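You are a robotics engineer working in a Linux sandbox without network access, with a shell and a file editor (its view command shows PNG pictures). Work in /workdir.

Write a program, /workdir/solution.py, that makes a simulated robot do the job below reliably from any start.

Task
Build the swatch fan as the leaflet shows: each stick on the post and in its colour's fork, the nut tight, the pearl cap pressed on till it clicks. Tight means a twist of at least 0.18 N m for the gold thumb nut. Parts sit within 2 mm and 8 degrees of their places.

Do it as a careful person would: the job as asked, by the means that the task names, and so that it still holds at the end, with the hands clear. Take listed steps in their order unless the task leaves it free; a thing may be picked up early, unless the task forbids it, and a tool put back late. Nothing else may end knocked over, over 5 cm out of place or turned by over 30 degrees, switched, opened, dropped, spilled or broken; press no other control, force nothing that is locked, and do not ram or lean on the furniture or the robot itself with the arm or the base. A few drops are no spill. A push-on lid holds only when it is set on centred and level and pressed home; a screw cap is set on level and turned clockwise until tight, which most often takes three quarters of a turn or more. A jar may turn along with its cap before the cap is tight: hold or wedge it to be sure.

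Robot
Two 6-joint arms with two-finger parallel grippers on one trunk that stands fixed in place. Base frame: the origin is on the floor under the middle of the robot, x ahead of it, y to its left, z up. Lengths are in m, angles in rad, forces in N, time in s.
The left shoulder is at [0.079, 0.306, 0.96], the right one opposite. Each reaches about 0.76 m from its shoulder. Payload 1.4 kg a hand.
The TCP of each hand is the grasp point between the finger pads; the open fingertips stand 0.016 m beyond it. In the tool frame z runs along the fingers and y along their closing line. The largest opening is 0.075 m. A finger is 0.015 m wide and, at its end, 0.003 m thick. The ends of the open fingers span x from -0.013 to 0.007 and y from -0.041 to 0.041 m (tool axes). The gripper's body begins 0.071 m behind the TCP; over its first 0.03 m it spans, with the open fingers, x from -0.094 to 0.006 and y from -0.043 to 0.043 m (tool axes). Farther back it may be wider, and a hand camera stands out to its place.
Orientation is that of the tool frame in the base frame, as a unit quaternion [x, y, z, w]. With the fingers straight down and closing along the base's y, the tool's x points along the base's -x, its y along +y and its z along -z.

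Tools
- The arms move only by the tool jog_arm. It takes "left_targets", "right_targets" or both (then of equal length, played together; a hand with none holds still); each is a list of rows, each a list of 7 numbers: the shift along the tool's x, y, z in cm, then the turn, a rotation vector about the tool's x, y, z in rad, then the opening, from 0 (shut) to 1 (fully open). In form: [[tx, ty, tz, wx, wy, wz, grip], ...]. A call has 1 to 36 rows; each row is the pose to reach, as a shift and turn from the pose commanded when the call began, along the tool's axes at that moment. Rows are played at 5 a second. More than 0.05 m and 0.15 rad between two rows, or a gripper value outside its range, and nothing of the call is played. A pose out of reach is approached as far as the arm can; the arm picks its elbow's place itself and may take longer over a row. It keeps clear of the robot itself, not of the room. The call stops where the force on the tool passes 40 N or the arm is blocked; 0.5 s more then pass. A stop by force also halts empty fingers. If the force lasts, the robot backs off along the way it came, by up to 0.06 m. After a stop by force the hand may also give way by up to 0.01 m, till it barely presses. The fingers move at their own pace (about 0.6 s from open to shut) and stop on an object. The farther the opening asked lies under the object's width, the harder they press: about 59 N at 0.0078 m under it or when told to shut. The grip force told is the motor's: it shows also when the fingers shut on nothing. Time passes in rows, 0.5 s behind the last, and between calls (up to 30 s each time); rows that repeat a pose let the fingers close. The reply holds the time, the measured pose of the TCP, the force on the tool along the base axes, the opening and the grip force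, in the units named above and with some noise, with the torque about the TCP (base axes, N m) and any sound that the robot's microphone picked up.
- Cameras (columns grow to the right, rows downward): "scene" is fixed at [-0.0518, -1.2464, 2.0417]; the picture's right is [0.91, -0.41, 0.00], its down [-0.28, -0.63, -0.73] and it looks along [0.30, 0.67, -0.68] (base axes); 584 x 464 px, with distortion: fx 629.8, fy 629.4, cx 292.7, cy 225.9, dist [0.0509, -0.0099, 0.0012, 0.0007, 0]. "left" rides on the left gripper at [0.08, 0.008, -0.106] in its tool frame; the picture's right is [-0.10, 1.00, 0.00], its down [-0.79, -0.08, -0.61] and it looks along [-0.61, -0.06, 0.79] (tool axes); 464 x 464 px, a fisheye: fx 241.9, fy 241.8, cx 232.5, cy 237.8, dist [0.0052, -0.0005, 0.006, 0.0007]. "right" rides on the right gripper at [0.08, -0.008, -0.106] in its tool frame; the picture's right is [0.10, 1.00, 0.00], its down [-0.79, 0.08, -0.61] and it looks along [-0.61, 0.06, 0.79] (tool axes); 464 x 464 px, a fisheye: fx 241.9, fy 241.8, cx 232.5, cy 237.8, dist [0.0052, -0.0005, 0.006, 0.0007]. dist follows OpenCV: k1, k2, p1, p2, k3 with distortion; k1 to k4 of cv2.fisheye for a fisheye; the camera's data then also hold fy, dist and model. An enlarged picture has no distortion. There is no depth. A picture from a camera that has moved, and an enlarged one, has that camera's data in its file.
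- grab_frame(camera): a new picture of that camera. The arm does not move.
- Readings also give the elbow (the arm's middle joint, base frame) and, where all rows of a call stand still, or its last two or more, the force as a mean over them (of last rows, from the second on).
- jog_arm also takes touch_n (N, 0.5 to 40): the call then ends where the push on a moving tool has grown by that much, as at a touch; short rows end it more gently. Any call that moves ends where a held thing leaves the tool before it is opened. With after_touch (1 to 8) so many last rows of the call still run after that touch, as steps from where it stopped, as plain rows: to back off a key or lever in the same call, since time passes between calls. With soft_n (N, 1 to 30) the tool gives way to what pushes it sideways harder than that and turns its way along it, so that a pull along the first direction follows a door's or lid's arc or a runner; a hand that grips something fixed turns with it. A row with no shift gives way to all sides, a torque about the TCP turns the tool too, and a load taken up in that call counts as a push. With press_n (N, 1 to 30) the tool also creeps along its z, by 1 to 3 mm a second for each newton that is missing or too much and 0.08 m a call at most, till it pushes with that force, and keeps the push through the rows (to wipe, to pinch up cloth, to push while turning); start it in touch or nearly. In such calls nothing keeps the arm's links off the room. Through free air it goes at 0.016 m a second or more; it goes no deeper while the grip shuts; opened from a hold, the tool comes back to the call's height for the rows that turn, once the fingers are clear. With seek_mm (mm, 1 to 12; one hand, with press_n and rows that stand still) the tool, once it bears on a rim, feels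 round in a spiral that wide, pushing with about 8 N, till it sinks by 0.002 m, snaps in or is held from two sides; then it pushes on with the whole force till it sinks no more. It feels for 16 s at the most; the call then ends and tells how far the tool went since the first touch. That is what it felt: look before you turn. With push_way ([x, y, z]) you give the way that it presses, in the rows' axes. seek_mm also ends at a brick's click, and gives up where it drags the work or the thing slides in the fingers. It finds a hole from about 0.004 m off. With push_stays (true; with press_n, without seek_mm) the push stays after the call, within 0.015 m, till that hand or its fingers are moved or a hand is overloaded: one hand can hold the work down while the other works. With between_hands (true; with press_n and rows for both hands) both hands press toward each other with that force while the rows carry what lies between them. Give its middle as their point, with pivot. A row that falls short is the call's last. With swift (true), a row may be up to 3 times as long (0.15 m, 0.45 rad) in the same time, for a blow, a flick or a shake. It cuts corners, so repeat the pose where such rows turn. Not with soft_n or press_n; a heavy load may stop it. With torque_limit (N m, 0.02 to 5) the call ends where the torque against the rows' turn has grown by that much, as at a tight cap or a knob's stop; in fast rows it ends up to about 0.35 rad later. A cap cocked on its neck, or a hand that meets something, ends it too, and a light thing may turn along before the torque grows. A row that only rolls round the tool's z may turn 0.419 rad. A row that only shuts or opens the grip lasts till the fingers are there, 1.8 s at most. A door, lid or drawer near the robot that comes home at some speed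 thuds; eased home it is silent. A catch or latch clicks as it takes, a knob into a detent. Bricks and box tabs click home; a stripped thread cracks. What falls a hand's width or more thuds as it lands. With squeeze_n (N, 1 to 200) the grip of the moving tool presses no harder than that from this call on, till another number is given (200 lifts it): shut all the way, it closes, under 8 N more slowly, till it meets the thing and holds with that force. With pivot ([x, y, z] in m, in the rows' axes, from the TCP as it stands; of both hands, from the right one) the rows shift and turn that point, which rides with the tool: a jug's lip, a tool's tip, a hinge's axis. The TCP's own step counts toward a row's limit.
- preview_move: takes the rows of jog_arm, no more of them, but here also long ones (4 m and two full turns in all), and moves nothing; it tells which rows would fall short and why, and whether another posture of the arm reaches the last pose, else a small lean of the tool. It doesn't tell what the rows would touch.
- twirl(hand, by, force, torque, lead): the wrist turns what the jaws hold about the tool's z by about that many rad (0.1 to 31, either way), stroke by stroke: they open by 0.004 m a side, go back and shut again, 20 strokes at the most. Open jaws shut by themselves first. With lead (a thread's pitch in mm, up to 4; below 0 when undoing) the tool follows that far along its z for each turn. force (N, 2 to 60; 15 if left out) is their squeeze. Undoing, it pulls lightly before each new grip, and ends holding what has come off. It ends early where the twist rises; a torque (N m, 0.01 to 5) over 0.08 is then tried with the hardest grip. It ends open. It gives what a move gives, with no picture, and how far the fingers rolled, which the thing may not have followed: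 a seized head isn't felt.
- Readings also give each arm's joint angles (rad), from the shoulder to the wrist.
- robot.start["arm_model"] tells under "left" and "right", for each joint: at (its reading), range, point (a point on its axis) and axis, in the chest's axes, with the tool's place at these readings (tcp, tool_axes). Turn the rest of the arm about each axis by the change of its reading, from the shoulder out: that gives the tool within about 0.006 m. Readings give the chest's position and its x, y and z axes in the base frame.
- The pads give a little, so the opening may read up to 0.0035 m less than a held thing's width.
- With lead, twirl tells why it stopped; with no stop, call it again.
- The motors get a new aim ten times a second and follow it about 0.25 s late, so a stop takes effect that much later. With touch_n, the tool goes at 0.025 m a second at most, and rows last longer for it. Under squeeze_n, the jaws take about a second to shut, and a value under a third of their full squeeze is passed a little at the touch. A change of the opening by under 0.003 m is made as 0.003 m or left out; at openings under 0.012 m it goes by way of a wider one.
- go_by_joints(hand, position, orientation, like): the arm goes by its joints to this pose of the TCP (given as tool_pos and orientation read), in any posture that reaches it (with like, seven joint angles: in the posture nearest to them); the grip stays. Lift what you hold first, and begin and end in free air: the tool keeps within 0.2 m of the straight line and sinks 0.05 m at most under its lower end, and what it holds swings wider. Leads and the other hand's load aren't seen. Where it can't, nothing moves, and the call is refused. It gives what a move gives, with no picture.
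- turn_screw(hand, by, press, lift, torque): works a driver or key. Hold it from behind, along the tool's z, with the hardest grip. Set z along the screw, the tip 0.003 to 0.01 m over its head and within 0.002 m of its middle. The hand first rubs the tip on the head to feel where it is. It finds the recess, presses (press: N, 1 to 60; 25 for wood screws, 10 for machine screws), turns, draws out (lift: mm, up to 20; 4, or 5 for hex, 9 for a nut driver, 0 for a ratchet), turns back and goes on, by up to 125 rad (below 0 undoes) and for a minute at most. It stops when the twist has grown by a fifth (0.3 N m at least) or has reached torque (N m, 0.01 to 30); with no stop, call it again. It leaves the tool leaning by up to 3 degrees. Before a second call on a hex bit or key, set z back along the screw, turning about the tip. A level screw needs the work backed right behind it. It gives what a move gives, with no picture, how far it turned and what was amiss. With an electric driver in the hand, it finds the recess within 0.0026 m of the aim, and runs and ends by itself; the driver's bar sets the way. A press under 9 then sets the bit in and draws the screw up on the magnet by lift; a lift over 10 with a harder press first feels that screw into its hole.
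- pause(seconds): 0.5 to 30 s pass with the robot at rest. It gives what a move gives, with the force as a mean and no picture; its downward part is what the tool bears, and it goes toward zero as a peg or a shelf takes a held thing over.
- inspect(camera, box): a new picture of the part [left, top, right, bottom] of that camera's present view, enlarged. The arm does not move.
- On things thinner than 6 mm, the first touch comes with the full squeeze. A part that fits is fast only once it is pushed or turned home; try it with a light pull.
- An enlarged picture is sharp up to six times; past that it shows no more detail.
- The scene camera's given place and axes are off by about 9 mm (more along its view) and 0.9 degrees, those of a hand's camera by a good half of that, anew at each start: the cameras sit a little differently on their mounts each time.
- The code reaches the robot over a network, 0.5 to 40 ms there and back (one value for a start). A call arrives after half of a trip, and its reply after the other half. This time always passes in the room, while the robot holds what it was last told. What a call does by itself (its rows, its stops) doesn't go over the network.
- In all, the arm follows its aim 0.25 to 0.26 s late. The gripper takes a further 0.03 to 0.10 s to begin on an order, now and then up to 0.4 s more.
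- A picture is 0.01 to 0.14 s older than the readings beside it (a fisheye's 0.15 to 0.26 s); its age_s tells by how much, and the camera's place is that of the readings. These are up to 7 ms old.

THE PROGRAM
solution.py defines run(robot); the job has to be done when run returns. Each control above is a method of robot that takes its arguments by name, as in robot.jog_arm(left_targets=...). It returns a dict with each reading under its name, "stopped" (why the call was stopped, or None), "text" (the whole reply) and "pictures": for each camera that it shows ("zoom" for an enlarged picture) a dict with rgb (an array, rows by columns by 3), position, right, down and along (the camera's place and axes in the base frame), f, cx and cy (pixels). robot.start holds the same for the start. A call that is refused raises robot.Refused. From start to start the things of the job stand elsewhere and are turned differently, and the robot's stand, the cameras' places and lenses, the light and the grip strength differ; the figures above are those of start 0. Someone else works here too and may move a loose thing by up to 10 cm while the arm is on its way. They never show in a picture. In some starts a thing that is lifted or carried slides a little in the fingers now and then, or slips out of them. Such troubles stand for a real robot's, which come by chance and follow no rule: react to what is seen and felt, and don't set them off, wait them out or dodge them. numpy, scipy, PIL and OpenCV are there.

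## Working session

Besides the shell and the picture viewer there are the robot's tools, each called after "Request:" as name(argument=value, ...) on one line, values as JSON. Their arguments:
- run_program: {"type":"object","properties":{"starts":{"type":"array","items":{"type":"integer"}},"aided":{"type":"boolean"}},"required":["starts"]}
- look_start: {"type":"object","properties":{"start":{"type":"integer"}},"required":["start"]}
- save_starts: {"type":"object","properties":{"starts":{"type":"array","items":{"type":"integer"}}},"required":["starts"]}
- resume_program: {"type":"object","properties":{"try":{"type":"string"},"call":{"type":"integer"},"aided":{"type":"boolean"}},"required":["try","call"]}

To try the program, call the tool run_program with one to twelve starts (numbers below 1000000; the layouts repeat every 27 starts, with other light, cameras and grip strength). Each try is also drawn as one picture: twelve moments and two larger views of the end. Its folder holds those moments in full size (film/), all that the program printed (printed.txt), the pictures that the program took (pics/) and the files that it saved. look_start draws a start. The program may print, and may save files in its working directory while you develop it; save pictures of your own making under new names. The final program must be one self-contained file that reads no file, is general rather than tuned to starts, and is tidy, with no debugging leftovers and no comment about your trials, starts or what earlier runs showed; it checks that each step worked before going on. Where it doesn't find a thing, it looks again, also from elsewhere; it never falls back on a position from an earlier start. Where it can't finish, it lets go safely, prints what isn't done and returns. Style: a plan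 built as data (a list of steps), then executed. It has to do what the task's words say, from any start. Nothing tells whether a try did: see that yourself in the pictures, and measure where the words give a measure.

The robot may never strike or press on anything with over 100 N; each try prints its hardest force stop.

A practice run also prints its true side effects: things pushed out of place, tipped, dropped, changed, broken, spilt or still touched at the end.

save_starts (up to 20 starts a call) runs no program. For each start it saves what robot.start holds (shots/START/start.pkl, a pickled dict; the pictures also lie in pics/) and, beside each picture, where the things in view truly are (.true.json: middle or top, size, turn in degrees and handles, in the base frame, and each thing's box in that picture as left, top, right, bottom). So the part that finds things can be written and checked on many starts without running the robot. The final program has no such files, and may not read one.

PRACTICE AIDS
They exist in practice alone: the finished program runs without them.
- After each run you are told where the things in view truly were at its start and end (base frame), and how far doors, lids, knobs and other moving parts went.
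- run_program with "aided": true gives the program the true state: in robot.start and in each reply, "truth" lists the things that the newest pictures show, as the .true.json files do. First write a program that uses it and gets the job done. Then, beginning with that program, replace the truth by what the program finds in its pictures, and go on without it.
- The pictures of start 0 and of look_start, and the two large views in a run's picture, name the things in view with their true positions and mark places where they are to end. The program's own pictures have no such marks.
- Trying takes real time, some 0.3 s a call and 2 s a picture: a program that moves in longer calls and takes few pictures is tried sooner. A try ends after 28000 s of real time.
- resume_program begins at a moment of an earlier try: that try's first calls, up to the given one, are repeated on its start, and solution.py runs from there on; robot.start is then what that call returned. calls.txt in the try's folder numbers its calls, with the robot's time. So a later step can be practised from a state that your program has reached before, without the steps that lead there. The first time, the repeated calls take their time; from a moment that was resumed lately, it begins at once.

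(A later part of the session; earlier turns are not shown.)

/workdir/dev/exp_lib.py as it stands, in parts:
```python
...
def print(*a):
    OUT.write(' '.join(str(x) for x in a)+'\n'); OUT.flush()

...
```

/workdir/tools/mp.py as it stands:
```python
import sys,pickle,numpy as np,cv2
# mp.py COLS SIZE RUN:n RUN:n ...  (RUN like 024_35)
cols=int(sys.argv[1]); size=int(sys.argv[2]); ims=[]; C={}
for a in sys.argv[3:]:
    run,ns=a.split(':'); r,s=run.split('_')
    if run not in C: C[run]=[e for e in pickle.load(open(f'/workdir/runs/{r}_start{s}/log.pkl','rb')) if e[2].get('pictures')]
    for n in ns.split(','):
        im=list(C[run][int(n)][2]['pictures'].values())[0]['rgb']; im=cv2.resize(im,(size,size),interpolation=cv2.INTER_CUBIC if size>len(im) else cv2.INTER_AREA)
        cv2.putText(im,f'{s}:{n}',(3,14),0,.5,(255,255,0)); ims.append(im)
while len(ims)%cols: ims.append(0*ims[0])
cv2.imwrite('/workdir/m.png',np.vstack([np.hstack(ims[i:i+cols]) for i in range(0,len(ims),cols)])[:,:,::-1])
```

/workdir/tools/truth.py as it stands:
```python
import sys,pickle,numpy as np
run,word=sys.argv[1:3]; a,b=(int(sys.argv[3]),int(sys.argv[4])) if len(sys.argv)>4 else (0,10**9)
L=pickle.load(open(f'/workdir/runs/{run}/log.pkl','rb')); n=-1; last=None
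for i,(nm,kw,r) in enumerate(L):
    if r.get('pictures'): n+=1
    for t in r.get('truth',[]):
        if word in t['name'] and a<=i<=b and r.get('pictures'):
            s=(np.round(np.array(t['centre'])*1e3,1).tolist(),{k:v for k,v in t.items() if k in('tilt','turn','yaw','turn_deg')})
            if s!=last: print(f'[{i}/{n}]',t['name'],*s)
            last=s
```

```bash
cd /workdir; cat src/60_job.py; cat src/80_plan.py
```

```text
# ---------------------------------------------------------------- the job

PITCHES = np.arange(12, 37, 4) * DEG
TILTS = np.arange(-30, 46, 5) * DEG
UPRIGHT = 7 * DEG
BACKED_OFF = shift(z=-30 * MM)
TIGHT = 0.24
Load = namedtuple("Load", "arm place opening")


def stick_grip(pitch):
    """The tool's pose on a stick, in the stick's frame."""
    height = TIP * np.cos(pitch) + 7 * MM * np.sin(pitch) - 5.2 * MM
    return downward(np.stack([61 * MM - height * np.tan(pitch), 0 * height, height], -1), 0 * pitch, pitch)


def part_grip(part, pose, yaw, pitch):
    """The tool's pose on a turned part, the fingertips just clear of what it lies on."""
    grips = downward((0, 0, 0), yaw, pitch)
    aside = np.where(np.abs(pitch) > DEG, 2 * MM, 0)
    clear = pose[2, 3] - carry(pose, part.hull)[:, 2].min() - 1.5 * MM
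    bite = np.minimum(part.bite, (clear - 5 * MM * np.abs(np.sin(pitch))) / np.cos(pitch))
    middle = np.stack([aside, 0 * aside, TIP - bite], -1)
    grips[..., :3, 3] = pose[:3, 3] - np.einsum("...ij,...j->...i", grips[..., :3, :3], middle)
    return grips


def landing(tilts):
    """The cost of setting a part down so tilted.  If it cannot right itself, it is best laid on its side."""
    return np.where(tilts < 38 * DEG, (tilts / 0.8) ** 2, 1.8 + (2 * (tilts - 87 * DEG)) ** 2)


def viewpoints(arm, target, yaws, pitches, distances, room=0.05):
    """The tool poses within reach from which the camera has the target in clear view, and their settings."""
    settings = grid(yaws, np.multiply(pitches, DEG), distances)
    sight = arm.mount[:3, 3] + np.outer(settings[:, 2], [-0.2, 0, 0.98])
    poses = downward(target, settings[:, 0], settings[:, 1]) @ frame(np.eye(3), -sight)
    fine = (arm.room(poses) > room) & (poses[:, 2, 3] > TRAVEL)
    return poses[fine], settings[fine]


def nearest_first(arm, poses):
    return poses[np.argsort(gap(arm.pose, poses) ** 2 @ [30, 30, 100, 1, 1, 1])] if len(poses) else poses


def gripped(pose):
    """A stick's pose in the hand after the fingers have closed and lined it up."""
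    along = unit(pose[:3, 0] * [1, 0, 1])
    axes = np.array([along, [0, 1, 0], np.cross(along, [0, 1, 0])]).T
    return frame(axes, carry(pose, STICK_HELD) * [1, 0, 1]) @ shift(*-STICK_HELD)


def resting(view, fit):
    """A stick's pose from afar.  Depth is uncertain there, so a level one is taken to lie on its rails."""
    middle = carry(fit.pose, STICK_MIDDLE)
    if abs(middle[2] - ON_RAILS + 4 * MM) > 10 * MM or tilt_of(fit.pose) > 5 * DEG:
        return fit.pose
    return turn("z", yaw_of(fit.pose), view.at_height(middle, ON_RAILS)) @ shift(*-STICK_MIDDLE)


class Job:
    def __init__(self, robot):
        self.robot = robot
        self.arms = [Arm(robot, "left"), Arm(robot, "right")]
        self.calibration = Calibration(self.arms)
        self.stand = None
        self.stand_key = 0
        self.laid = 0
        self.sticks = {}
        self.parts = {}
        self.surveys = []
        self.front = None
        self.obstacles = None
        self.load = None
        self.again = False
        self.dice = np.random.default_rng(0)

    def use(self, arm):
        """Gets the other arm out of this one's way."""
        for other in self.arms:
            if other is not arm:
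                other.park()
        return arm

    def whims(self, count):
        """Small costs by chance, with which a step that has failed is done in another way."""
        return 0.3 * self.again * self.dice.random(count)

    # ------------------------------------------------------------ looking

    def survey(self, arm, number=0):
        """A picture from high over the table; each number looks from elsewhere."""
        x, y, yaw, pitch = ((0.42, 0.24, -8, 20), (0.42, 0.1, -30, 20), (0.36, 0.36, 10, 12),
                            (0.47, 0.25, 0, 32), (0.33, 0.12, -20, 5))[number]
        if abs(y) < 0.2:
            self.use(arm)
        arm.travel(downward((x, y * arm.sign, TABLE + 0.205), yaw * DEG * arm.sign, pitch * DEG),
                   FULL_OPENING if arm.opening else None)
        return arm.look()

    def learn_hands(self):
        """Finds out where each camera sits on its hand, from the fingertips."""
        for arm in self.arms:
            best = None
            for yaw, pitch in ((20, 0), (-25, -5), (50, 5), (0, 15)):
                arm.travel(downward((0.3, 0.38 * arm.sign, TABLE + 0.19), yaw * DEG * arm.sign, pitch * DEG),
                           FULL_OPENING)
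                view = arm.look(carry(arm.pose, (7 * MM, 0, 6 * MM)), 0.125)
                model = finger_model(view.width)
                pose = search(view, model, view.tool, nudges(span(14, 1.4), span(14, 1.4)), 1.2 * MM, False)[0]
                fit = refine(view, model, pose, spread(5, 5, 0.5, 0.5), 2 * MM, view.tool, False)
                note('fingers', arm.side, fit.support, untwist(inv(view.tool) @ fit.pose) * [1e3, 1e3, 1e3, 57, 57, 57])
                if best is None or fit.support > best[1].support:
                    best = view, fit
                if fit.support > 0.93:
                    break
            view, fit = best
            if fit.support < 0.7:
                raise Trouble(f"the {arm.side} camera does not show the fingertips")
            arm.mount = inv(fit.pose) @ view.camera @ inv(view.aside)
            doubt = inv(fit.information + np.diag(spread(5, 5, 0.5, 0.5) ** -2)) + np.diag(spread(0.3, 0.3, 0, 0) ** 2)
            arm.mount_weight = np.linalg.cholesky(inv(doubt)).T
            self.surveys.append(self.survey(arm))
            self.surveys[-1].balance()

    def seek_stand(self, slack, views=()):
        """Looks for the stand all over the table."""
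        def pictures():
            yield from views
            for number in (1, 0, 3, 4, 2):
                for arm in self.arms:
                    yield self.survey(arm, number)

        for view in pictures():
            fit = find_stand(view, self.laid, slack, [] if self.stand is None else [self.stand[:2, 3]])
            if fit:
                self.saw_stand(view, fit)
                return
        raise Trouble("the stand is nowhere to be seen")

    def saw_stand(self, view, fit, steady=False):
        """Takes in a sighting of the stand; unless it is known to be steady, it may have moved."""
        key = ("stand", self.stand_key)
        if not steady:
            self.stand_key += 1
            key = ("stand", self.stand_key)
        self.calibration.add(view, fit, key, TABLE)
        self.stand = fit.pose

    def look_at_stand(self, arm):
        """Finds the stand afresh."""
        middle = self.stand[:3, 3]
        yaws = arm.chain.bearing(middle) + span(60, 20) * DEG
        for pose in nearest_first(arm, viewpoints(arm, middle, yaws, range(0, 41, 10), [0.23, 0.27, 0.31])[0])[:1]:
            self.use(arm).travel(pose)
        self.seek_stand((4, 1), [arm.look()])

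    def calibrate(self):
        """Shows each arm the stand from several postures."""
        self.seek_stand((15, 3), self.surveys)
        for arm in self.arms:
            self.use(arm)
            middle = np.r_[self.stand[:2, 3], TABLE]
            yaws = arm.chain.bearing(middle) + span(100, 20) * DEG
            poses = viewpoints(arm, middle, yaws, range(-10, 41, 10), [0.24, 0.28, 0.33], 0.15)[0]
            backs = carry(poses, [(-0.1, 0, -0.08)])[:, 0]
            poses = poses[(poses[:, 2, 3] > TRAVEL + 25 * MM) & (backs[:, 0] < middle[0] + 0.07)]
            if not len(poses):
                raise Trouble(f"the {arm.side} arm cannot get a view of the stand")
            joints = arm.solve(poses)[0]
            chosen = [norm(joints - arm.joints).argmin()]
            while len(chosen) < 7:
                chosen.append(norm((joints[:, None] - joints[chosen]) * [2, 2, 2, 2, 2, 1]).min(1).argmax())
            done = 0
            for index in chosen[:1] + sorted(chosen[1:]):
                arm.travel(poses[index])
                view = arm.look()
                self.surveys.append(view)
                expected = self.calibration.places[("stand", self.stand_key)]
                fit = fit_stand(view, expected, 0, 12, slack=(8, 2)) if done > 1 else None
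                if not fit or not is_stand(fit, 0):
                    fit = find_stand(view, 0, (15, 3), [expected[:2, 3]])
                if fit:
                    off = untwist(inv(expected) @ fit.pose)
                    note('cal', arm.side, round(fit.support, 2), fit.count, off * [1e3, 1e3, 1e3, 57, 57, 57])
                    self.saw_stand(view, fit, norm(off[:2]) < (12 if done > 1 else 45) * MM and abs(off[5]) < 9 * DEG)
                    self.calibration.solve()
                    done += 1
            if done < 3:
                raise Trouble(f"the {arm.side} camera does not show the stand")
        self.stand = self.calibration.places[("stand", self.stand_key)]
        note('errors', [np.degrees(a.errors[:6]).round(1) for a in self.arms], [a.errors[6:10] for a in self.arms], self.stand[:3, 3])

    def find_sticks(self):
        """Notes where the sticks lie, and what else is in the stand's way."""
        for number in range(10):
            found = find_stick(self.surveys[:2], number)
            if found:
                self.sticks[number] = resting(*found)
        self.front = table_front(self.surveys)
        self.obstacles = clutter(self.surveys, self.stand, self.front, 0)
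        note('front', self.front)
        note('sticks', {k: (carry(p, [.057, 0, 0]).round(4).tolist(), round(yaw_of(p) / DEG)) for k, p in self.sticks.items()})

    def seek_stick(self, number, views=()):
        """Looks for a stick all over the table."""
        def pictures():
            yield from views
            last = self.sticks.get(number)
            for survey in range(5):
                for arm in self.arms if last is None or last[1, 3] > 0 else self.arms[::-1]:
                    yield self.survey(self.use(arm), survey)

        for view in pictures():
            found = find_stick([view], number)
            if found:
                self.sticks[number] = resting(*found)
                return
        raise Trouble(f"the {NAMES[number]} stick is nowhere to be seen")

    # ------------------------------------------------------------ the stand

    def free_place(self, arms):
        """The place, near to these arms, to which the stand can slide without touching anything."""
        now = self.stand[:2, 3]
        places = grid(np.arange(max(self.front + STAND_RADIUS + 5 * MM, 0.385), 0.6, 0.006), span(0.18, 0.006))
        things = np.vstack([self.obstacles, [[9, 9]]])
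        clear = cKDTree(things).query(now + np.linspace(0.2, 1, 9)[:, None, None] * (places - now))[0]
        cost = np.max([np.maximum(norm(places - arm.chain.points[0, :2]), 0.43) for arm in arms], 0)
        cost += 0.1 * norm(places - now)
        cost += 3 * np.maximum(STAND_RADIUS + 28 * MM - clear[-1], 0)
        cost += 10 * np.maximum(STAND_RADIUS + 12 * MM - clear.min(0), 0)
        return places[cost.argmin()]

    def stick_options(self, number):
        """The arms and pitches with which this stick can be picked up, and the room that they leave."""
        options = []
        for arm in self.arms:
            grips = self.sticks[number] @ stick_grip(PITCHES)
            room = np.minimum(arm.room(grips), arm.room(raised(grips, 55 * MM)) + 0.03)
            options += [(arm, pitch, left) for pitch, left in zip(PITCHES, room) if left > 0.04]
        return options

    @staticmethod
    def laying_room(arm, number, grip, stands):
        grips = stands @ seat(number) @ grip
        return np.minimum(arm.room(grips), arm.room(raised(grips, (68 - 2 * number) * MM)) + 0.03)

    def best_option(self, number, stands):
        """For each pose of the stand: the merit of the best way to lay this stick, and that way."""
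        options = self.stick_options(number)
        if not options:
            raise Trouble(f"the {NAMES[number]} stick is out of reach")
        merits = np.array([np.minimum(self.laying_room(arm, number, stick_grip(pitch), stands), 0.3)
                           + min(room, 0.15) - 0.15 - 0.15 * (pitch - PITCHES[0]) for arm, pitch, room in options])
        return merits.max(0), [options[i][:2] for i in merits.argmax(0)]

    def face_stand(self, numbers):
        """Slides and turns the stand so that the arms reach the forks of these sticks."""
        numbers = [number for number in numbers if number >= self.laid]
        for number in numbers:
            if number not in self.sticks:
                self.seek_stick(number)
        place = self.free_place(self.arms)
        if norm(place - self.stand[:2, 3]) < 20 * MM:
            place = self.stand[:2, 3]
        turns = span(175, 7) * DEG
        stands = turn("z", yaw_of(self.stand) + turns, (*place, TABLE))
        merits = np.minimum.accumulate([self.best_option(number, stands)[0] for number in numbers])
        merit = next((row for row in merits[::-1] if row.max() > 0.03), merits[0])
        merit = ndimage.minimum_filter1d(merit, 3, mode="wrap") + merit - 0.02 * np.abs(turns)
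        note('face', place, round(yaw_of(stands[merit.argmax()]) / DEG), merits[:, merit.argmax()])
        self.move_stand(stands[merit.argmax()])

    def move_stand(self, goal):
        """Takes the stand by its post and slides it to the goal."""
        for _ in range(7):
            way = gap(self.stand, goal)
            note('stand off', way[:2] * 1e3, round(way[5] / DEG))
            if norm(way[:2]) < 12 * MM and abs(way[5]) < 6 * DEG:
                return
            height = TABLE + COLLAR_TOP + STICK_THICK * self.laid + 5 * MM
            tries = grid(span(110, 10) * DEG, np.arange(0, 36, 7) * DEG, np.linspace(0, 1, 7))
            best = None
            for arm in self.arms:
                yaw, pitch, part = arm.chain.bearing(self.stand[:3, 3]) + tries[:, 0], tries[:, 1], tries[:, 2]
                lift = np.outer(TIP * np.cos(pitch) + 7 * MM * np.sin(pitch), [0, 0, 1])
                ends = [downward(np.r_[self.stand[:2, 3] + t * way[:2], height] + lift, yaw + t * part * way[5], pitch)
                        for t in np.linspace(0, 1, 5)]
                room = np.min([arm.room(pose) for pose in ends[::2] + [raised(pose, 60 * MM) for pose in ends]], 0)
                roll = arm.solve(ends[-1])[0][:, 5] - arm.solve(ends[0])[0][:, 5]
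                merit = part * abs(way[5]) + np.minimum(room, 0.2) - 0.3 * pitch - self.whims(len(tries))
                merit[(room < 0.04) | (np.abs(roll) > part * abs(way[5]) + 1)] = -np.inf
                if best is None or merit.max() > best[0]:
                    best = merit.max(), arm, ends[0][merit.argmax()], ends[-1][merit.argmax()], part[merit.argmax()]
            merit, arm, start, end, part = best
            if not np.isfinite(merit):
                raise Trouble("the stand is out of reach")
            self.use(arm).travel(raised(start, 65 * MM), 50 * MM)
            view = arm.look()
            fit = fit_stand(view, self.stand, self.laid, 12)
            if not is_stand(fit, self.laid) or norm(gap(self.stand, fit.pose)[:2]) > 12 * MM:
                self.look_at_stand(arm)
                continue
            start[:3, 3] += gap(self.stand, fit.pose)[:3]
            self.saw_stand(view, fit)
            arm.settle(start)
            arm.grip(0)
            if arm.width > 2 * MM:
                self.carry_stand(arm, end[:3, 3] - start[:3, 3], part * way[5])
            arm.grip(45 * MM)
            self.look_at_stand(arm)
        raise Trouble("the stand does not go where it should")

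    def carry_stand(self, arm, way, angle):
        """Lifts the stand just clear of the table, shifts and turns it, and sets it down."""
        start, unloaded = arm.pose, arm.aimed
        way = np.r_[way[:2], 0]
        try:
            arm.insist(start[:3, 3] + (0, 0, 7 * MM))
            note('lift', gap(start, arm.aimed)[:3] * 1e3, gap(start, arm.pose)[:3] * 1e3)
            count = int(max(norm(way) / 0.012, abs(angle) / 0.1)) + 1
            parts = np.arange(1, count + 1) / count
            places = arm.aimed[:3, 3] + np.outer(parts, way)
            path = arm.follow(turn("z", parts * angle, places) @ frame(unloaded[:3, :3]))
            arm.go(path + path[-1:])
            arm.insist(start[:3, 3] + way + (0, 0, 6 * MM))
        finally:
            moved = gap(start, arm.pose)
            self.stand = turn("z", yaw_of(self.stand) + moved[5], self.stand[:3, 3] + (*moved[:2], 0))
            arm.move(frame(arm.aimed[:3, :3], unloaded[:3, 3] + (*moved[:2], 0)), step=4 * MM)

    # ------------------------------------------------------------ the sticks

    def pick_stick(self, number):
        """Picks the stick up; returns the arm that holds it and its pose in the hand."""
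        if number not in self.sticks:
            self.seek_stick(number)
        for _ in range(5):
            merit, option = self.best_option(number, self.stand[None])
            if merit[0] < 0:
                self.face_stand(range(number, 5 if number < 5 else 10))
                continue
            (arm, pitch), known = option[0], self.sticks[number]
            under = self.stand if norm(gap(self.stand, known)[:2]) < 15 * MM else None
            opening, least = (32 * MM, 0.66) if under is None else (20 * MM, 0.5)
            self.use(arm).travel(raised(known @ stick_grip(pitch), 45 * MM), opening)
            view = arm.look()
            fit = fit_lying(view, number, known, under)
            note('hover', number, arm.side, round(pitch / DEG), round(fit.support, 2), untwist(inv(known) @ fit.pose) * [1e3, 1e3, 1e3, 57, 57, 57], 'z', fit.pose[2, 3])
            if not (is_stick(fit, least) and has_colour(view, number, fit.pose)):
                self.seek_stick(number, [view])
                continue
            self.sticks[number] = fit.pose
            if under is None and abs(fit.pose[2, 3] - ON_RAILS) < 7 * MM and tilt_of(fit.pose) < 2.5 * DEG:
                self.calibration.add(view, fit, len(self.calibration.sightings), ON_RAILS)
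            for _ in range(3):
                arm.settle(fit.pose @ stick_grip(pitch))
                view = arm.look()
                fit = fit_stick(view, number, fit.pose, 3, (1, 0.5), under)
                off = carry(inv(fit.pose), view.tool[:3, 3]) - stick_grip(pitch)[:3, 3]
                note('  at grip', round(fit.support, 2), off * 1e3, 'z', fit.pose[2, 3])
                if not is_stick(fit, least) or (np.abs(off) < np.array([2.5, 2, 1.5]) * MM).all():
                    break
            if not is_stick(fit, least):
                arm.rise()
                continue
            arm.grip(0)
            if abs(arm.width - STICK_WIDE + MM) < 3 * MM:
                self.load = Load(arm, arm.aimed, opening)
                del self.sticks[number]
                arm.move(raised(arm.aimed, 15 * MM), step=6 * MM)
                return arm, gripped(inv(view.tool) @ fit.pose)
            note('  width', arm.width)
            arm.grip(opening)
            arm.rise()
        raise Trouble(f"the {NAMES[number]} stick could not be picked up")

    def see_both(self, arm, number, held, reach):
        """One picture of the held stick and the stand.  Returns the stick's pose in the hand and from its seat."""
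        if arm.width < 6 * MM:
            raise Trouble(f"the {NAMES[number]} stick slipped out of the fingers")
        view = arm.look()
        stick = follow_stick(view, number, view.tool @ held, self.stand)
        stand = fit_stand(view, self.stand, self.laid, reach, stick.pose)
        if not is_stand(stand, self.laid):
            stand = find_stand(view, self.laid, (1.5, 0.3), [self.stand[:2, 3]], stick.pose)
        note('    see', round(stick.support, 2), stick.count, stand and round(stand.support, 2), stand and stand.count, 'hand', untwist(inv(view.tool @ held) @ stick.pose) * [1e3, 1e3, 1e3, 57, 57, 57], 'stand', stand and untwist(inv(self.stand) @ stand.pose) * [1e3, 1e3, 1e3, 57, 57, 57])
        if stick.support < 0.35:
            raise Trouble(f"the {NAMES[number]} stick is not seen in the hand")
        if not stand or (not reach and norm(gap(self.stand, stand.pose)[:3]) > 8 * MM):
            raise Trouble("the stand is not where it was")
        self.stand = stand.pose
        if stick.support > 0.6:
            held = held @ twist(untwist(inv(view.tool @ held) @ stick.pose) * [1, 1, 1, 0, 1, 1])
        return held, inv(stand.pose @ seat(number)) @ view.tool @ held

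    def lay_stick(self, number):
        """Threads the stick on the post and lowers it into its fork, looking before each narrow place."""
        arm, held = self.pick_stick(number)
        pin, sleeve = np.array([PIN_TOP, SLEEVE_TOP]) - COLLAR_TOP - STICK_THICK * number
        lead = np.zeros(3)

        def tool(height):
            return self.stand @ raised(seat(number), height) @ shift(*lead) @ inv(held)

        for _ in range(3):
            arm.travel(tool(pin + 14 * MM))
            held, lying = self.see_both(arm, number, held, 8)
            if norm(lying[:2, 3]) < 15 * MM:
                break
        stages = [(pin + 4 * MM, 1.8 * MM), (max(sleeve, PRONG) + 3 * MM, 0.8 * MM)]
        stages += [(sleeve - 6 * MM, 3 * MM)] * int(sleeve > PRONG + 12 * MM)
        stages += [(PRONG + 2.5 * MM, 1.0 * MM)] * int(sleeve > PRONG + 4 * MM)
        stages += [(-1.5 * MM, 2 * MM)]
        stage = caught = tries = setbacks = 0
        for _ in range(24):
            height, tolerance = stages[stage]
            if stage == 2 and not tries:
                arm.rub(tool(sleeve - 2.5 * MM), (4 if self.again else 2.5) * MM * (self.stand @ seat(number))[:3, 0])
            (arm.settle if height > 0 else arm.ease)(tool(height), step=6 * MM)
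            held, lying = self.see_both(arm, number, held, 0)
            ring, fork = carry(lying, STICK_BEARS) - STICK_BEARS - (0, 0, max(height, 0))
            note('  stage', round(height * 1e3, 1), 'ring', ring * 1e3, 'fork', fork * 1e3, 'F', arm.reply[arm.side + '_ft_force'])
            tries += 1
            if stage > 1 and max(ring[2], fork[2]) > (3 + 0.3 * setbacks) * MM:
                lead = np.clip(lead - np.array([ring[0], (ring[1] + fork[1]) / 2, 0]) / 2, -2 * MM, 2 * MM)
                stage, caught, tries, setbacks = stage - 1, stage, 0, setbacks + 1
                continue
            lead = lead * (stage < caught)
            if tries > 2 or max(norm((ring - lead)[:2]), abs(fork[1] - lead[1])) < tolerance:
                stage, tries = stage + 1, 0
                if stage == len(stages):
                    break
        else:
            raise Trouble(f"the {NAMES[number]} stick does not go down into its fork")
        arm.move(tool(0.5 * MM), 17 * MM)
        self.load = None
        arm.move(raised(arm.aimed, 20 * MM), step=8 * MM)
        self.check_stick(arm, number)

    def check_stick(self, arm, number):
        """Looks at the laid stick from aside, whence a ring that has caught on the sleeve shows."""
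        place, views = self.stand @ seat(number), []
        for side in (55, -55, 80, -80, 40, -40, 0):
            yaw = yaw_of(place) + side * DEG
            views += list(viewpoints(arm, place[:3, 3], [yaw], [30, 20, 40, 10], [0.18, 0.2, 0.23])[0][:1])
        for pose in (views + [arm.aimed])[:4]:
            arm.travel(pose)
            view = arm.look()
            stand = fit_stand(view, self.stand, self.laid, 8, place)
            if not is_stand(stand, self.laid):
                stand = find_stand(view, self.laid, (1.5, 0.3), [self.stand[:2, 3]], place)
            if not stand:
                continue
            self.stand, place = stand.pose, stand.pose @ seat(number)
            stick = follow_stick(view, number, place, stand.pose)
            off = carry(stick.pose, STICK_BEARS) - carry(place, STICK_BEARS)
            ring, fork = norm(np.cross(off, unit(view.eye - carry(place, STICK_BEARS))))
            note('laid', number, round(stick.support, 2), stick.count, round(stand.support, 2), has_colour(view, number, stick.pose), ring * 1e3, fork * 1e3, norm(off) * 1e3, 'az', round(wrap(yaw_of(pose) + np.pi - yaw_of(place)) / DEG), 180 - round(tilt_of(pose) / DEG), 't', arm.reply['time'])
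            if stick.support > 0.5 and has_colour(view, number, stick.pose):
                self.sticks[number] = stick.pose
                if ring < 1.6 * MM and fork < 2.6 * MM and norm(off).max() < 8 * MM:
                    self.saw_stand(view, stand)
                    self.calibration.solve(2)
                    self.laid += 1
                    return
        self.sticks.setdefault(number, place)
        raise Trouble(f"the {NAMES[number]} stick is not seen to lie in its fork")


# ---------------------------------------------------------------- the plan

def plan(job):
    """The steps: a name, what to call, and its arguments."""
    return [
        ("find the fingertips", job.learn_hands),
        ("calibrate the arms", job.calibrate),
        ("find the sticks", job.find_sticks),
        ("bring the stand within reach", job.face_stand, range(5)),
        *[(f"lay the {NAMES[number]} stick", job.lay_stick, number) for number in range(5)],
        ("turn the stand", job.face_stand, range(5, 10)),
        *[(f"lay the {NAMES[number]} stick", job.lay_stick, number) for number in range(5, 10)],
        ("look over the table", job.take_stock),
        ("put on the hub cover", job.fit_cover),
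        ("put on the thumb nut", job.start_nut),
        ("tighten the thumb nut", job.tighten_nut),
        ("press on the pearl cap", job.fit_cap),
    ]


def attempt(job, step, arguments, tries=5):
    """Does a step, and does it again if it fails.  Returns the last trouble, or None."""
    for count in range(tries):
        job.again = count > 0
        try:
            if job.again:
                job.let_go()
                if job.front is not None:
                    job.look_at_stand(job.arms[count % 2])
            step(*arguments)
            return None
        except (Trouble, job.robot.Refused) as trouble:
            last = trouble
            note('TROUBLE', trouble)
    return last


def run(robot):
    job = Job(robot)
    steps = plan(job)
    for index, (name, step, *arguments) in enumerate(steps):
        trouble = attempt(job, step, arguments)
        if trouble:
            print(f"Could not {name}: {trouble}. Not done: {'; '.join(left[0] for left in steps[index:])}.")
            break
        note('DONE', name, job)
    for last_step in (job.let_go, *(arm.park for arm in job.arms)):
        try:
            last_step()
        except (Trouble, robot.Refused) as trouble:
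            print(f"The hands may not be clear: {trouble}.")
```

```bash
cd /workdir; cat > tools/land.py <<'E'
import sys,pickle,numpy as np,glob,re
# estimated vs true foot at landings, per fitting
for d in sorted(sum([glob.glob(f'/workdir/runs/{r}_start*') for r in sys.argv[1:]],[])):
    L=pickle.load(open(d+'/log.pkl','rb'))
    pics=[e[2] for e in L if e[2].get('pictures')]
    lines=open(d+'/out.txt').read().split('\n'); part=None; row=''
    def true(n):
        t={x['name']:np.array(x['centre'])*1e3 for x in pics[n].get('truth',[])}
        k={'hub':('hub cover',4),'thumb':('gold thumb nut',6.5),'pearl':('pearl cap',9)}[part]
        if k[0] not in t or 'swatch fan stand' not in t: return np.full(3,np.nan)
        return t[k[0]]-[*t['swatch fan stand'][:2],740+k[1]]
    lastn=None; feels=0
    for l in lines:
        m=re.match(r'\[(\d+)/(\d+)\]\s+(.*)',l)
        if not m: continue
        n=int(m[2]); s=m[3]
        if s.startswith('measured'): part=s.split()[1]
        if s.startswith('landed'):
            v=np.array(re.findall(r'\[(.*?)\]',s)[0].split(),float); t=true(n)
            row+=f' | est {v[2]:.1f} true {t[2]:.1f} r {np.hypot(*t[:2]):.1f}'; feels=0
        elif s.startswith('feel'):
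            feels+=1; fz=float(re.findall(r'\[(.*?)\]',s)[0].split()[2]); lastn=n
        elif s.startswith('stand') and lastn is not None and not s.startswith(('stand up','stand off')):
            print(d[-12:],part,row,f'| feels {feels} last {fz:.1f} then true {true(n)[2]:.1f}'); row=''; lastn=None
E
python3 tools/land.py 029 030
```

```text
029_start111 hub  | est 73.9 true 76.0 r 7.1 | est 77.8 true 76.0 r 2.0 | feels 2 last 71.0 then true 64.0
029_start111 thumb  | est 75.6 true 76.5 r 4.2 | est 76.2 true 75.5 r 1.4 | feels 9 last 70.7 then true 65.5
029_start111 pearl  | est 77.2 true 76.0 r 5.1 | est 75.9 true 76.0 r 2.2 | feels 3 last 73.4 then true 68.0
029_start113 hub  | est 74.7 true 76.0 r 6.1 | est 75.7 true 76.0 r 2.2 | feels 4 last 72.1 then true 67.0
029_start113 thumb  | est 75.0 true 75.5 r 4.5 | est 76.1 true 75.5 r 3.2 | feels 6 last 65.6 then true 63.5
029_start113 pearl  | est 75.2 true 76.0 r 5.1 | est 76.0 true 76.0 r 2.2 | feels 3 last 72.2 then true 68.0
029_start115 hub  | est 74.3 true 76.0 r 3.2 | est 68.1 true 69.0 r 0.0 | feels 1 last 68.1 then true 65.0
029_start115 thumb  | est 74.0 true 75.5 r 3.6 | est 76.2 true 76.5 r 2.2 | feels 6 last 73.6 then true 68.5
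029_start115 pearl  | est 75.4 true 76.0 r 2.2 | est 72.3 true 70.0 r 1.0 | feels 1 last 72.3 then true 68.0
029_start116 hub  | est 75.1 true 76.0 r 3.6 | est 69.9 true 70.0 r 1.0 | feels 1 last 69.9 then true 65.0
029_start116 thumb  | est 74.8 true 76.5 r 5.0 | est 67.4 true 67.5 r 1.4 | feels 1 last 67.4 then true 65.5
029_start116 pearl  | est 75.6 true 76.0 r 4.5 | est 70.8 true 72.0 r 0.0 | feels 1 last 70.8 then true 72.0
029_start118 hub  | est 76.1 true 76.0 r 4.5 | est 76.1 true 76.0 r 2.2 | feels 4 last 71.7 then true 67.0
029_start118 thumb  | est 74.9 true 75.5 r 5.1 | est 75.8 true 75.5 r 2.2 | feels 2 last 69.8 then true 67.5
029_start118 pearl  | est 76.6 true 76.0 r 6.7 | est 68.7 true 69.0 r 0.0 | feels 1 last 68.7 then true 68.0
029_start121 hub  | est 75.1 true 76.0 r 4.5 | est 67.8 true 68.0 r 1.0 | feels 1 last 67.8 then true 66.0
029_start121 thumb  | est 74.6 true 75.5 r 5.0 | est 76.1 true 75.5 r 2.2 | feels 8 last 69.9 then true 64.5
029_start121 pearl  | est 75.3 true 76.0 r 5.1 | est 71.8 true 70.0 r 0.0 | feels 1 last 71.8 then true 68.0
029_start122 hub  | est 75.4 true 76.0 r 5.7 | est 69.2 true 68.0 r 1.0 | feels 1 last 69.2 then true 69.0
029_start122 thumb  | est 77.3 true 75.5 r 8.1 | est 76.4 true 75.5 r 2.0 | feels 2 last 70.7 then true 67.5
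029_start122 pearl  | est 76.4 true 76.0 r 5.7 | est 73.7 true 70.0 r 0.0 | feels 1 last 73.7 then true 68.0
029_start124 hub  | est 74.3 true 76.0 r 5.1 | est 66.6 true 67.0 r 1.0 | feels 1 last 66.6 then true 66.0
029_start124 thumb  | est 75.2 true 75.5 r 5.8 | est 67.7 true 67.5 r 1.0 | feels 1 last 67.7 then true 65.5
029_start124 pearl  | est 75.5 true 76.0 r 3.6 | est 72.9 true 73.0 r 1.4 | feels 1 last 72.9 then true 69.0
029_start128 hub  | est 75.0 true 76.0 r 5.7 | est 71.1 true 72.0 r 0.0 | feels 1 last 71.1 then true 68.0
029_start128 thumb  | est 77.4 true 75.5 r 7.3 | est 72.3 true 72.5 r 0.0 | feels 1 last 72.3 then true 67.5
029_start128 pearl  | est 76.9 true 76.0 r 7.6 | est 70.4 true 71.0 r 1.0 | feels 1 last 70.4 then true 69.0
029_start129 hub  | est 76.9 true 76.0 r 4.5 | est 71.7 true 72.0 r 0.0 | feels 1 last 71.7 then true 68.0
029_start129 thumb  | est 76.0 true 76.5 r 6.1 | est 70.6 true 70.5 r 1.0 | feels 1 last 70.6 then true 68.5
029_start129 pearl  | est 77.6 true 76.0 r 5.4 | est 70.7 true 71.0 r 1.0 | feels 1 last 70.7 then true 68.0
/029_start83 hub  | est 75.4 true 76.0 r 5.7 | est 68.9 true 69.0 r 0.0 | feels 1 last 68.9 then true 68.0
/029_start83 thumb  | est 75.8 true 75.5 r 4.1 | est 76.6 true 75.5 r 2.0 | feels 11 last 72.7 then true 66.5
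/029_start83 pearl  | est 77.6 true 76.0 r 5.1 | est 72.1 true 72.0 r 1.0 | feels 1 last 72.1 then true 68.0
/029_start93 hub  | est 76.5 true 76.0 r 5.4 | est 69.0 true 70.0 r 0.0 | feels 1 last 69.0 then true 70.0
/029_start93 thumb  | est 76.6 true 75.5 r 5.1 | est 71.1 true 71.5 r 1.4 | feels 1 last 71.1 then true 69.5
/029_start93 pearl  | est 79.4 true 76.0 r 6.7 | est 75.5 true 76.0 r 2.0 | feels 2 last 71.4 then true 68.0
030_start135 hub  | est 76.5 true 76.0 r 4.1 | est 68.3 true 68.0 r 1.0 | feels 1 last 68.3 then true 67.0
030_start135 thumb  | est 77.7 true 75.5 r 5.1 | est 76.2 true 76.5 r 2.8 | feels 2 last 72.5 then true 67.5
030_start135 pearl  | est 77.7 true 76.0 r 4.0 | est 72.0 true 71.0 r 0.0 | feels 1 last 72.0 then true 69.0
030_start138 hub  | est 77.1 true 79.0 r 4.5 | est 73.3 true 76.0 r 5.1 | feels 1 last 73.3 then true 76.0
030_start140 hub  | est 77.3 true 76.0 r 5.0 | est 76.6 true 75.0 r 0.0 | feels 2 last 69.8 then true 66.0
030_start140 thumb  | est 77.1 true 75.5 r 4.1 | est 72.4 true 73.5 r 1.0 | feels 1 last 72.4 then true 67.5
030_start140 pearl  | est 77.5 true 76.0 r 5.0 | est 73.8 true 74.0 r 0.0 | feels 1 last 73.8 then true 71.0
030_start143 hub  | est 74.8 true 76.0 r 5.7 | est 75.9 true 76.0 r 1.4 | feels 2 last 69.2 then true 66.0
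030_start143 thumb  | est 74.7 true 75.5 r 5.4 | est 68.6 true 70.5 r 0.0 | feels 1 last 68.6 then true 64.5
030_start143 pearl  | est 74.2 true 76.0 r 5.1 | est 70.6 true 70.0 r 0.0 | feels 1 last 70.6 then true 68.0
030_start145 hub  | est 75.4 true 76.0 r 4.5 | est 76.2 true 76.0 r 2.2 | feels 2 last 70.8 then true 68.0
030_start145 thumb  | est 74.9 true 76.5 r 3.6 | est 75.3 true 75.5 r 1.4 | feels 3 last 72.0 then true 64.5
030_start145 pearl  | est 73.9 true 76.0 r 6.1 | est 75.9 true 76.0 r 2.2 | feels 3 last 70.5 then true 69.0
030_start146 hub  | est 75.2 true 76.0 r 4.5 | est 70.5 true 70.0 r 1.0 | feels 1 last 70.5 then true 66.0
030_start146 thumb  | est 75.6 true 75.5 r 4.0 | est 75.8 true 76.5 r 2.8 | feels 3 last 73.2 then true 66.5
030_start146 pearl  | est 77.0 true 76.0 r 6.0 | est 72.8 true 73.0 r 1.0 | feels 1 last 72.8 then true 68.0
030_start147 hub  | est 75.3 true 76.0 r 6.1 | est 69.1 true 69.0 r 0.0 | feels 1 last 69.1 then true 66.0
030_start147 thumb  | est 73.5 true 76.5 r 3.6 | est 69.0 true 67.5 r 1.0 | feels 1 last 69.0 then true 65.5
030_start147 pearl  | est 76.0 true 76.0 r 5.0 | est 71.3 true 73.0 r 0.0 | feels 1 last 71.3 then true 68.0
030_start148 hub  | est 76.2 true 76.0 r 5.8 | est 69.7 true 70.0 r 0.0 | feels 1 last 69.7 then true 69.0
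030_start148 thumb  | est 75.2 true 75.5 r 6.1 | est 69.8 true 69.5 r 0.0 | feels 1 last 69.8 then true 67.5
030_start148 pearl  | est 76.1 true 76.0 r 4.5 | est 70.5 true 70.0 r 0.0 | feels 1 last 70.5 then true 68.0
030_start149 hub  | est 74.1 true 76.0 r 4.5 | est 71.2 true 70.0 r 0.0 | feels 1 last 71.2 then true 70.0
030_start149 thumb  | est 75.8 true 75.5 r 5.0 | est 70.4 true 70.5 r 1.0 | feels 1 last 70.4 then true 68.5
030_start149 pearl  | est 74.9 true 76.0 r 5.8 | est 68.3 true 68.0 r 1.0 | feels 1 last 68.3 then true 68.0
030_start151 hub  | est 75.0 true 76.0 r 4.2 | est 68.9 true 69.0 r 1.0 | feels 1 last 68.9 then true 64.0
030_start151 thumb  | est 75.6 true 75.5 r 3.6 | est 71.5 true 71.5 r 1.0 | feels 1 last 71.5 then true 67.5
030_start151 pearl  | est 75.5 true 76.0 r 4.2 | est 71.8 true 72.0 r 1.4 | feels 1 last 71.8 then true 68.0
030_start155 hub  | est 75.5 true 76.0 r 7.2 | est 70.5 true 71.0 r 1.0 | feels 1 last 70.5 then true 66.0
030_start155 thumb  | est 76.8 true 75.5 r 7.0 | est 75.6 true 76.5 r 3.2 | feels 2 last 72.6 then true 66.5
030_start155 pearl  | est 74.8 true 76.0 r 5.7 | est 71.6 true 70.0 r 1.0 | feels 1 last 71.6 then true 68.0
030_start156 hub  | est 76.3 true 76.0 r 5.4 | est 71.6 true 71.0 r 0.0 | feels 1 last 71.6 then true 67.0
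030_start156 thumb  | est 76.6 true 75.5 r 3.0 | est 75.8 true 76.5 r 2.2 | feels 13 last 72.6 then true 67.5
030_start156 pearl  | est 76.6 true 76.0 r 4.1 | est 70.1 true 70.0 r 1.0 | feels 1 last 70.1 then true 69.0
```

```bash
cd /workdir; grep -n -B22 -A14 "TROUBLE" runs/030_start145/out.txt | cut -c1-250; echo; grep -n "DONE\|measured\|grip \|stand up\|not seen\|width" runs/030_start140/out.txt | grep -v "at grip" | cut -c1-200 | tail -50
```

```text
306-[567/188]     wring -80.86 -2.968 0.24 [-1.8, -1.1, 13.6] [-0.02 -1.24 -4.18]
307-[568/188]     wring -82.29 -2.966 0.3 [-2.0, -1.4, 13.7] [ 0.26 -0.48 -4.4 ]
308-[569/188]     wring -83.72 -2.629 0.15 [-2.6, 0.0, 16.1] [ 0.07 -0.95 -4.82]
309-[570/188]     wring -86.59 -2.075 0.09 [-3.0, -0.2, 17.1] [ 0.05 -0.77 -5.46]
310-[571/188]     wring -89.45 -1.634 0.02 [-1.5, 0.4, 16.7] [ 0.73  0.01 -5.8 ]
311-[572/188]     wring -92.32 -1.403 0.07 [-2.0, -0.3, 16.9] [ 0.71  0.1  -6.31]
312-[573/188]     wring -95.18 -2.167 0.11 [-1.5, -0.3, 16.0] [ 0.48 -0.28 -6.66]
313-[574/188]     wring -98.05 -2.768 0.22 [-2.5, -1.5, 15.3] [ 0.45 -0.25 -6.76]
314-[575/188]     wring -100.9 -3.255 0.27 [-2.7, -1.1, 15.9] [ 0.32 -0.54 -7.17]
315-[576/188]     wring -102.3 -3.846 0.27 [-3.0, -0.4, 17.1] [ 0.22 -0.77 -7.19]
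316-[577/188]     wring -103.8 -3.479 0.35 [-3.7, 0.1, 16.4] [ 0.08 -0.63 -7.66]
317-[578/188]     wring -105.2 -3.97 0.33 [-3.7, -0.4, 15.9] [ 0.07 -0.57 -7.57]
318-[579/188]     wring -106.6 -3.924 0.36 [-3.3, 0.1, 16.8] [ 0.15 -0.62 -7.68]
319-[584/189]     stand 0.89 [383.12  84.62 740.81] -15.09
320-[585/190]   on post thumb nut 0.8674 height 52.36 [-0.1   0.62 52.9 ] 0.15
321-[585/190] DONE tighten the thumb nut
322-[589/192]   spot pearl cap [ 333. -198.  755.] 0.9634 0.9693 True
323-[593/194]   measured pearl cap [ 332.31 -193.87  748.8 ] tilt [137, 133] [np.float64(0.77), np.float64(0.92)]
324-[593/194]   grip right yaw 139 pitch -10 cost 2.637 footing [0.3] headroom 0.06827
325-[595/195]   at part 0.917 [  4.63   0.88 -31.22] depth 2.355
326-[597/195]    >> jog_arm stopped in row 5 (right hand): the force on the tool passed its limit at 40 N (the readings are from after the stop); the commanded pose is now the measured one stops so far: 1, the hardest at 40 N | stopped in row 5 (righ
327-[598/195]    >> go_by_joints  stops so far: 1, the hardest at 40 N
328:[598/195] TROUBLE the right arm was stopped: stopped in row 5 (right hand): the force on the tool passed its limit at 40 N (the readings are from after the stop); the commanded pose is now the measured one
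329-[599/195]    >> jog_arm  stops so far: 1, the hardest at 40 N
330-[600/195]    >> jog_arm  stops so far: 1, the hardest at 40 N
331-[602/196]    >> jog_arm  stops so far: 1, the hardest at 40 N
332-[603/197]     stand 0.78 [381.59  84.76 740.13] -15.11
333-[604/198]   on post pearl cap 0.2193 height 74.82 [ 1.16 -1.23 74.52] 0.1547
334-[605/198]    >> jog_arm  stops so far: 1, the hardest at 40 N
335-[607/199]    >> jog_arm  stops so far: 1, the hardest at 40 N
336-[608/200]   measured pearl cap [ 333.36 -193.9   748.87] tilt [129, 133] [np.float64(0.92), np.float64(0.97)]
337-[608/200]   grip right yaw 138 pitch -5 cost 2.408 footing [0.22] headroom 0.06446
338-[609/200]    >> jog_arm  stops so far: 1, the hardest at 40 N
339-[610/201]   at part 0.8639 [  2.53   1.62 -30.88] depth 1.455
340-[611/201]    >> jog_arm  stops so far: 1, the hardest at 40 N
341-[612/202]   at part 0.8904 [-0.41  0.17 -2.57] depth 0.4859
342-[613/202]    >> jog_arm  stops so far: 1, the hardest at 40 N

3:[8/4] DONE find the fingertips
19:[38/18] DONE calibrate the arms
22:[38/18] DONE find the sticks
29:[80/22] DONE bring the stand within reach
50:[112/34] DONE lay the red stick
73:[147/47] DONE lay the orange stick
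88:[173/56] DONE lay the yellow stick
103:[199/65] DONE lay the green stick
126:[234/78] DONE lay the teal stick
131:[255/80] DONE turn the stand
158:[293/95] DONE lay the blue stick
187:[335/111] DONE lay the purple stick
204:[363/121] DONE lay the pink stick
222:[392/132] DONE lay the white stick
250:[434/148] DONE lay the black stick
251:[443/152] DONE look over the table
253:[450/156]   measured hub cover [ 496.   -159.51  748.04] tilt [20, 20] [np.float64(0.85), np.float64(0.84)]
254:[450/156]   grip right yaw 75 pitch 0 cost 1.24 footing [0.49] headroom 0.04654
259:[460/160]   width 0.031
261:[462/161]   stand up at [ 401.92 -399.17  761.11] pitch 15 tilt 5.578 cost -0.1681 headroom 0.08075
262:[472/163]   measured hub cover [ 403.37 -399.57  742.43] tilt [1, 2] [np.float64(0.87), np.float64(0.88)]
263:[472/163]   grip right yaw -112 pitch 0 cost 0.4186 footing [0.22] headroom 0.08293
269:[511/169]   measured hub cover [ 403.1  -399.93  743.16] tilt [1, 2] [np.float64(0.9), np.float64(0.85)]
270:[511/169]   grip right yaw -91 pitch 0 cost 0.3668 footing [0.21] headroom 0.08766
275:[520/173]   width 0.0305
292:[545/185] DONE put on the hub cover
294:[552/189]   measured thumb nut [ 450.01 -230.17  749.56] tilt [50, 50] [np.float64(0.94), np.float64(0.9)]
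295:[552/189]   grip right yaw 349 pitch 10 cost 2.164 footing [0.74] headroom 0.0701
298:[557/191]   width 0.0242
300:[559/192]   stand up at [ 406.11 -408.4   758.3 ] pitch -30 tilt 12.18 cost 0.04386 headroom 0.03279
301:[569/194]   measured thumb nut [ 405.46 -403.63  744.89] tilt [3, 2] [np.float64(0.86), np.float64(0.9)]
302:[569/194]   grip right yaw -77 pitch 0 cost 0.6785 footing [0.31] headroom 0.08839
307:[578/198]   width 0.0242
324:[604/210] DONE put on the thumb nut
328:[612/213]    >> jog_arm stopped in row 4 (right hand): the torque grew by the amount asked; the commanded pose is now the measured one stopped in row 4 (right hand): the torque grew by the amount 
365:[740/213]    >> jog_arm stopped in row 6 (right hand): the torque grew by the amount asked; the commanded pose is now the measured one stopped in row 6 (right hand): the torque grew by the amount 
385:[764/213]    >> jog_arm stopped in row 3 (right hand): the torque grew by the amount asked; the commanded pose is now the measured one stopped in row 3 (right hand): the torque grew by the amount 
396:[778/215] DONE tighten the thumb nut
398:[785/219]   measured pearl cap [ 462.88 -301.45  757.18] tilt [1, 0] [np.float64(0.95), np.float64(1.0)]
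399:[785/219]   grip right yaw 14 pitch 0 cost 1.464 footing [0.57] headroom 0.07718
403:[792/222]   width 0.0156
424:[820/234] DONE press on the pearl cap
```

```bash
cd /workdir; python3 - <<'E'
import pickle,numpy as np
np.set_printoptions(precision=3,suppress=True,linewidth=200)
L=pickle.load(open('runs/030_start145/log.pkl','rb'))
for i in range(594,613):
    n,kw,r=L[i]
    print(i,n,r.get('right_tool_pos'),r.get('right_ft_force'),r.get('right_joint angles'),r.get('right_elbow'),r.get('right_gripper_width'),r.get('heard'),r.get('time'))
    if i in(596,597): print(np.array(kw.get('right_targets'))); print(r['text'][:900])
E
python3 tools/truth.py 030_start145 pearl 585 620; python3 tools/mp.py 3 464 030_145:193,194,195,196,201,202
```

```text
594 jog_arm [0.3258, -0.1881, 0.7847] [0.1, -0.8, 0.4] [0.639, 0.321, 0.0, 2.372, 0.424, 1.731, -1.822] [0.143, -0.2381, 1.2097] 0.027 None 1096.5
595 inspect None None None None None None None
596 jog_arm [0.3278, -0.1852, 0.7833] [-0.3, -0.3, 0.3] [0.644, 0.337, 0.0, 2.358, 0.426, 1.731, -1.82] [0.1459, -0.2361, 1.2091] 0.027 None 1097.5
[[-0.096 -0.483 -0.026  0.     0.     0.     0.363]
 [-0.096 -0.483 -0.026  0.     0.     0.     0.363]]
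time: 1097.5
left_tool_pos: [0.2714, 0.4211, 0.9294]
left_orientation: [-0.174, 0.985, 0.012, -0.008]
left_ft_force: [0.7, -0.7, 0.3]
left_wrist_torque: [0.01, 0.01, 0.01]
left_gripper_width: 0.075
left_finger_force: 0.0
left_joint angles: [-0.478, 0.084, 0.0, 1.943, 1.122, 1.599, -0.127]
left_elbow: [0.098, 0.3189, 1.223]
right_tool_pos: [0.3278, -0.1852, 0.7833]
right_orientation: [0.94, -0.332, 0.073, 0.036]
right_ft_force: [-0.3, -0.3, 0.3]
right_wrist_torque: [-0.02, 0.0, -0.03]
right_gripper_width: 0.027
right_finger_force: 0.2
right_joint angles: [0.644, 0.337, 0.0, 2.358, 0.426, 1.731, -1.82]
right_elbow: [0.1459, -0.2361, 1.2091]
right joints allow a turn about the tool's z of: [4.014, -0.175]
chest position: [-0.0, -0.0001, 0.96]
chest axes: [[1.0, 0.0, 0.0], [0.0, 1.0, 0.0], [0.0, 0.0, 1.0]]
597 jog_arm [0.3307, -0.1853, 0.7564] [0.3, 0.6, 1.6] [0.637, 0.436, 0.0, 2.37, 0.311, 1.731, -1.829] [0.1661, -0.222, 1.1989] 0.027 None 1098.9
[[ 0.005  0.017  1.02  -0.    -0.    -0.     0.363]
 [ 0.009  0.036  2.04  -0.001 -0.    -0.     0.363]
 [ 0.012  0.056  3.06  -0.001 -0.001 -0.     0.363]
 [ 0.043  0.073  3.145 -0.016  0.009  0.005  0.363]
 [-0.015  0.039  2.982  0.012 -0.009 -0.005  0.363]
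 [ 0.035  0.069  3.124 -0.012  0.006  0.003  0.363]
 [-0.007  0.044  3.005  0.008 -0.006 -0.003  0.363]
 [ 0.028  0.065  3.103 -0.008  0.004  0.002  0.363]
 [ 0.001  0.049  3.027  0.004 -0.004 -0.002  0.363]
 [ 0.02   0.06   3.082 -0.005  0.002  0.001  0.363]
 [ 0.009  0.053  3.049  0.001 -0.002 -0.001  0.363]
 [ 0.012  0.056  3.06  -0.001 -0.001 -0.     0.363]]
time: 1098.9
left_tool_pos: [0.2717, 0.4213, 0.9293]
left_orientation: [-0.174, 0.985, 0.013, -0.008]
left_ft_force: [-0.4, -0.4, -0.5]
left_wrist_torque: [0.0, -0.02, 0.0]
left_gripper_width: 0.075
left_finger_force: 0.0
left_joint angles: [-0.478, 0.086, 0.0, 1.943, 1.121, 1.599, -0.127]
left_elbow: [0.098, 0.3189, 1.223]
right_tool_pos: [0.3307, -0.1853, 0.7564]
right_orientation: [0.94, -0.332, 0.073, 0.035]
right_ft_force: [0.3, 0.6, 1.6]
right_wrist_torque: [0.01, 0.04, 0.02]
right_gripper_width: 0.027
right_finger_force: 0.1
right_joint angles: [0.637, 0.436, 0.0, 2.37, 0.311, 1.731, -1.829]
right_elbow: [0.1661, -0.222, 1.1989]
right joints allow a turn about the tool's z of: [4.014, -0.175]
chest position: [-0.0, -0.0001, 0.96]
chest axes: [[1.0, 0.0, 0.0], [0.0, 1.0, 0.0], [0.0, 0.0, 1.0]]
stops so far: 1, the hardest at 40 N
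stopped in row 5 (right hand): the force on the tool
598 go_by_joints [0.3307, -0.1853, 0.7564] [-0.1, 0.8, 1.6] [0.637, 0.436, 0.0, 2.37, 0.309, 1.731, -1.827] [0.1661, -0.222, 1.1989] 0.027 None 1099.6
599 jog_arm [0.3315, -0.1851, 0.8483] [0.5, 1.0, -0.1] [0.635, 0.155, 0.0, 2.251, 0.709, 1.731, -1.831] [0.1088, -0.264, 1.2208] 0.027 None 1101.2
600 jog_arm [0.4107, -0.0189, 0.9057] [-0.2, 0.7, -0.1] [0.511, 0.606, 0.0, 1.377, 1.016, 0.871, -1.391] [0.209, -0.2171, 1.177] 0.027 None 1103.9
601 grab_frame None None None None None None None
602 jog_arm [0.3824, 0.1023, 0.8924] [-1.2, 0.3, -0.2] [0.909, 0.773, 0.0, 1.117, 0.829, 1.679, 0.239] [0.185, -0.1389, 1.1489] 0.0747 None 1108.1
603 grab_frame None None None None None None None
604 inspect None None None None None None None
605 jog_arm [0.3156, -0.1584, 0.873] [0.3, -0.8, 0.4] [0.649, 0.096, 0.0, 2.164, 0.756, 2.059, 1.255] [0.096, -0.273, 1.2231] 0.0747 None 1111.6
606 inspect None None None None None None None
607 jog_arm [0.3209, -0.199, 0.8762] [0.4, 0.5, 0.2] [0.314, 0.047, 0.0, 2.185, 0.761, 1.248, -1.105] [0.091, -0.29, 1.2238] 0.0747 None 1116.2
608 inspect None None None None None None None
609 jog_arm [0.3281, -0.1888, 0.7851] [-0.2, 0.0, 0.8] [0.578, 0.319, 0.0, 2.337, 0.473, 1.639, -1.857] [0.146, -0.2439, 1.211] 0.0276 None 1123.1
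610 inspect None None None None None None None
611 jog_arm [0.3305, -0.1866, 0.7562] [0.0, -0.5, 2.9] [0.585, 0.435, 0.0, 2.339, 0.368, 1.648, -1.854] [0.169, -0.2282, 1.2] 0.0276 None 1126.1
612 inspect None None None None None None None
[585/190] pearl cap [332.0, -194.0, 748.0] {'yaw': -111.0, 'tilt': 132}
[620/205] pearl cap [334.0, -193.0, 775.0] {'yaw': -109.0, 'tilt': 133}
```

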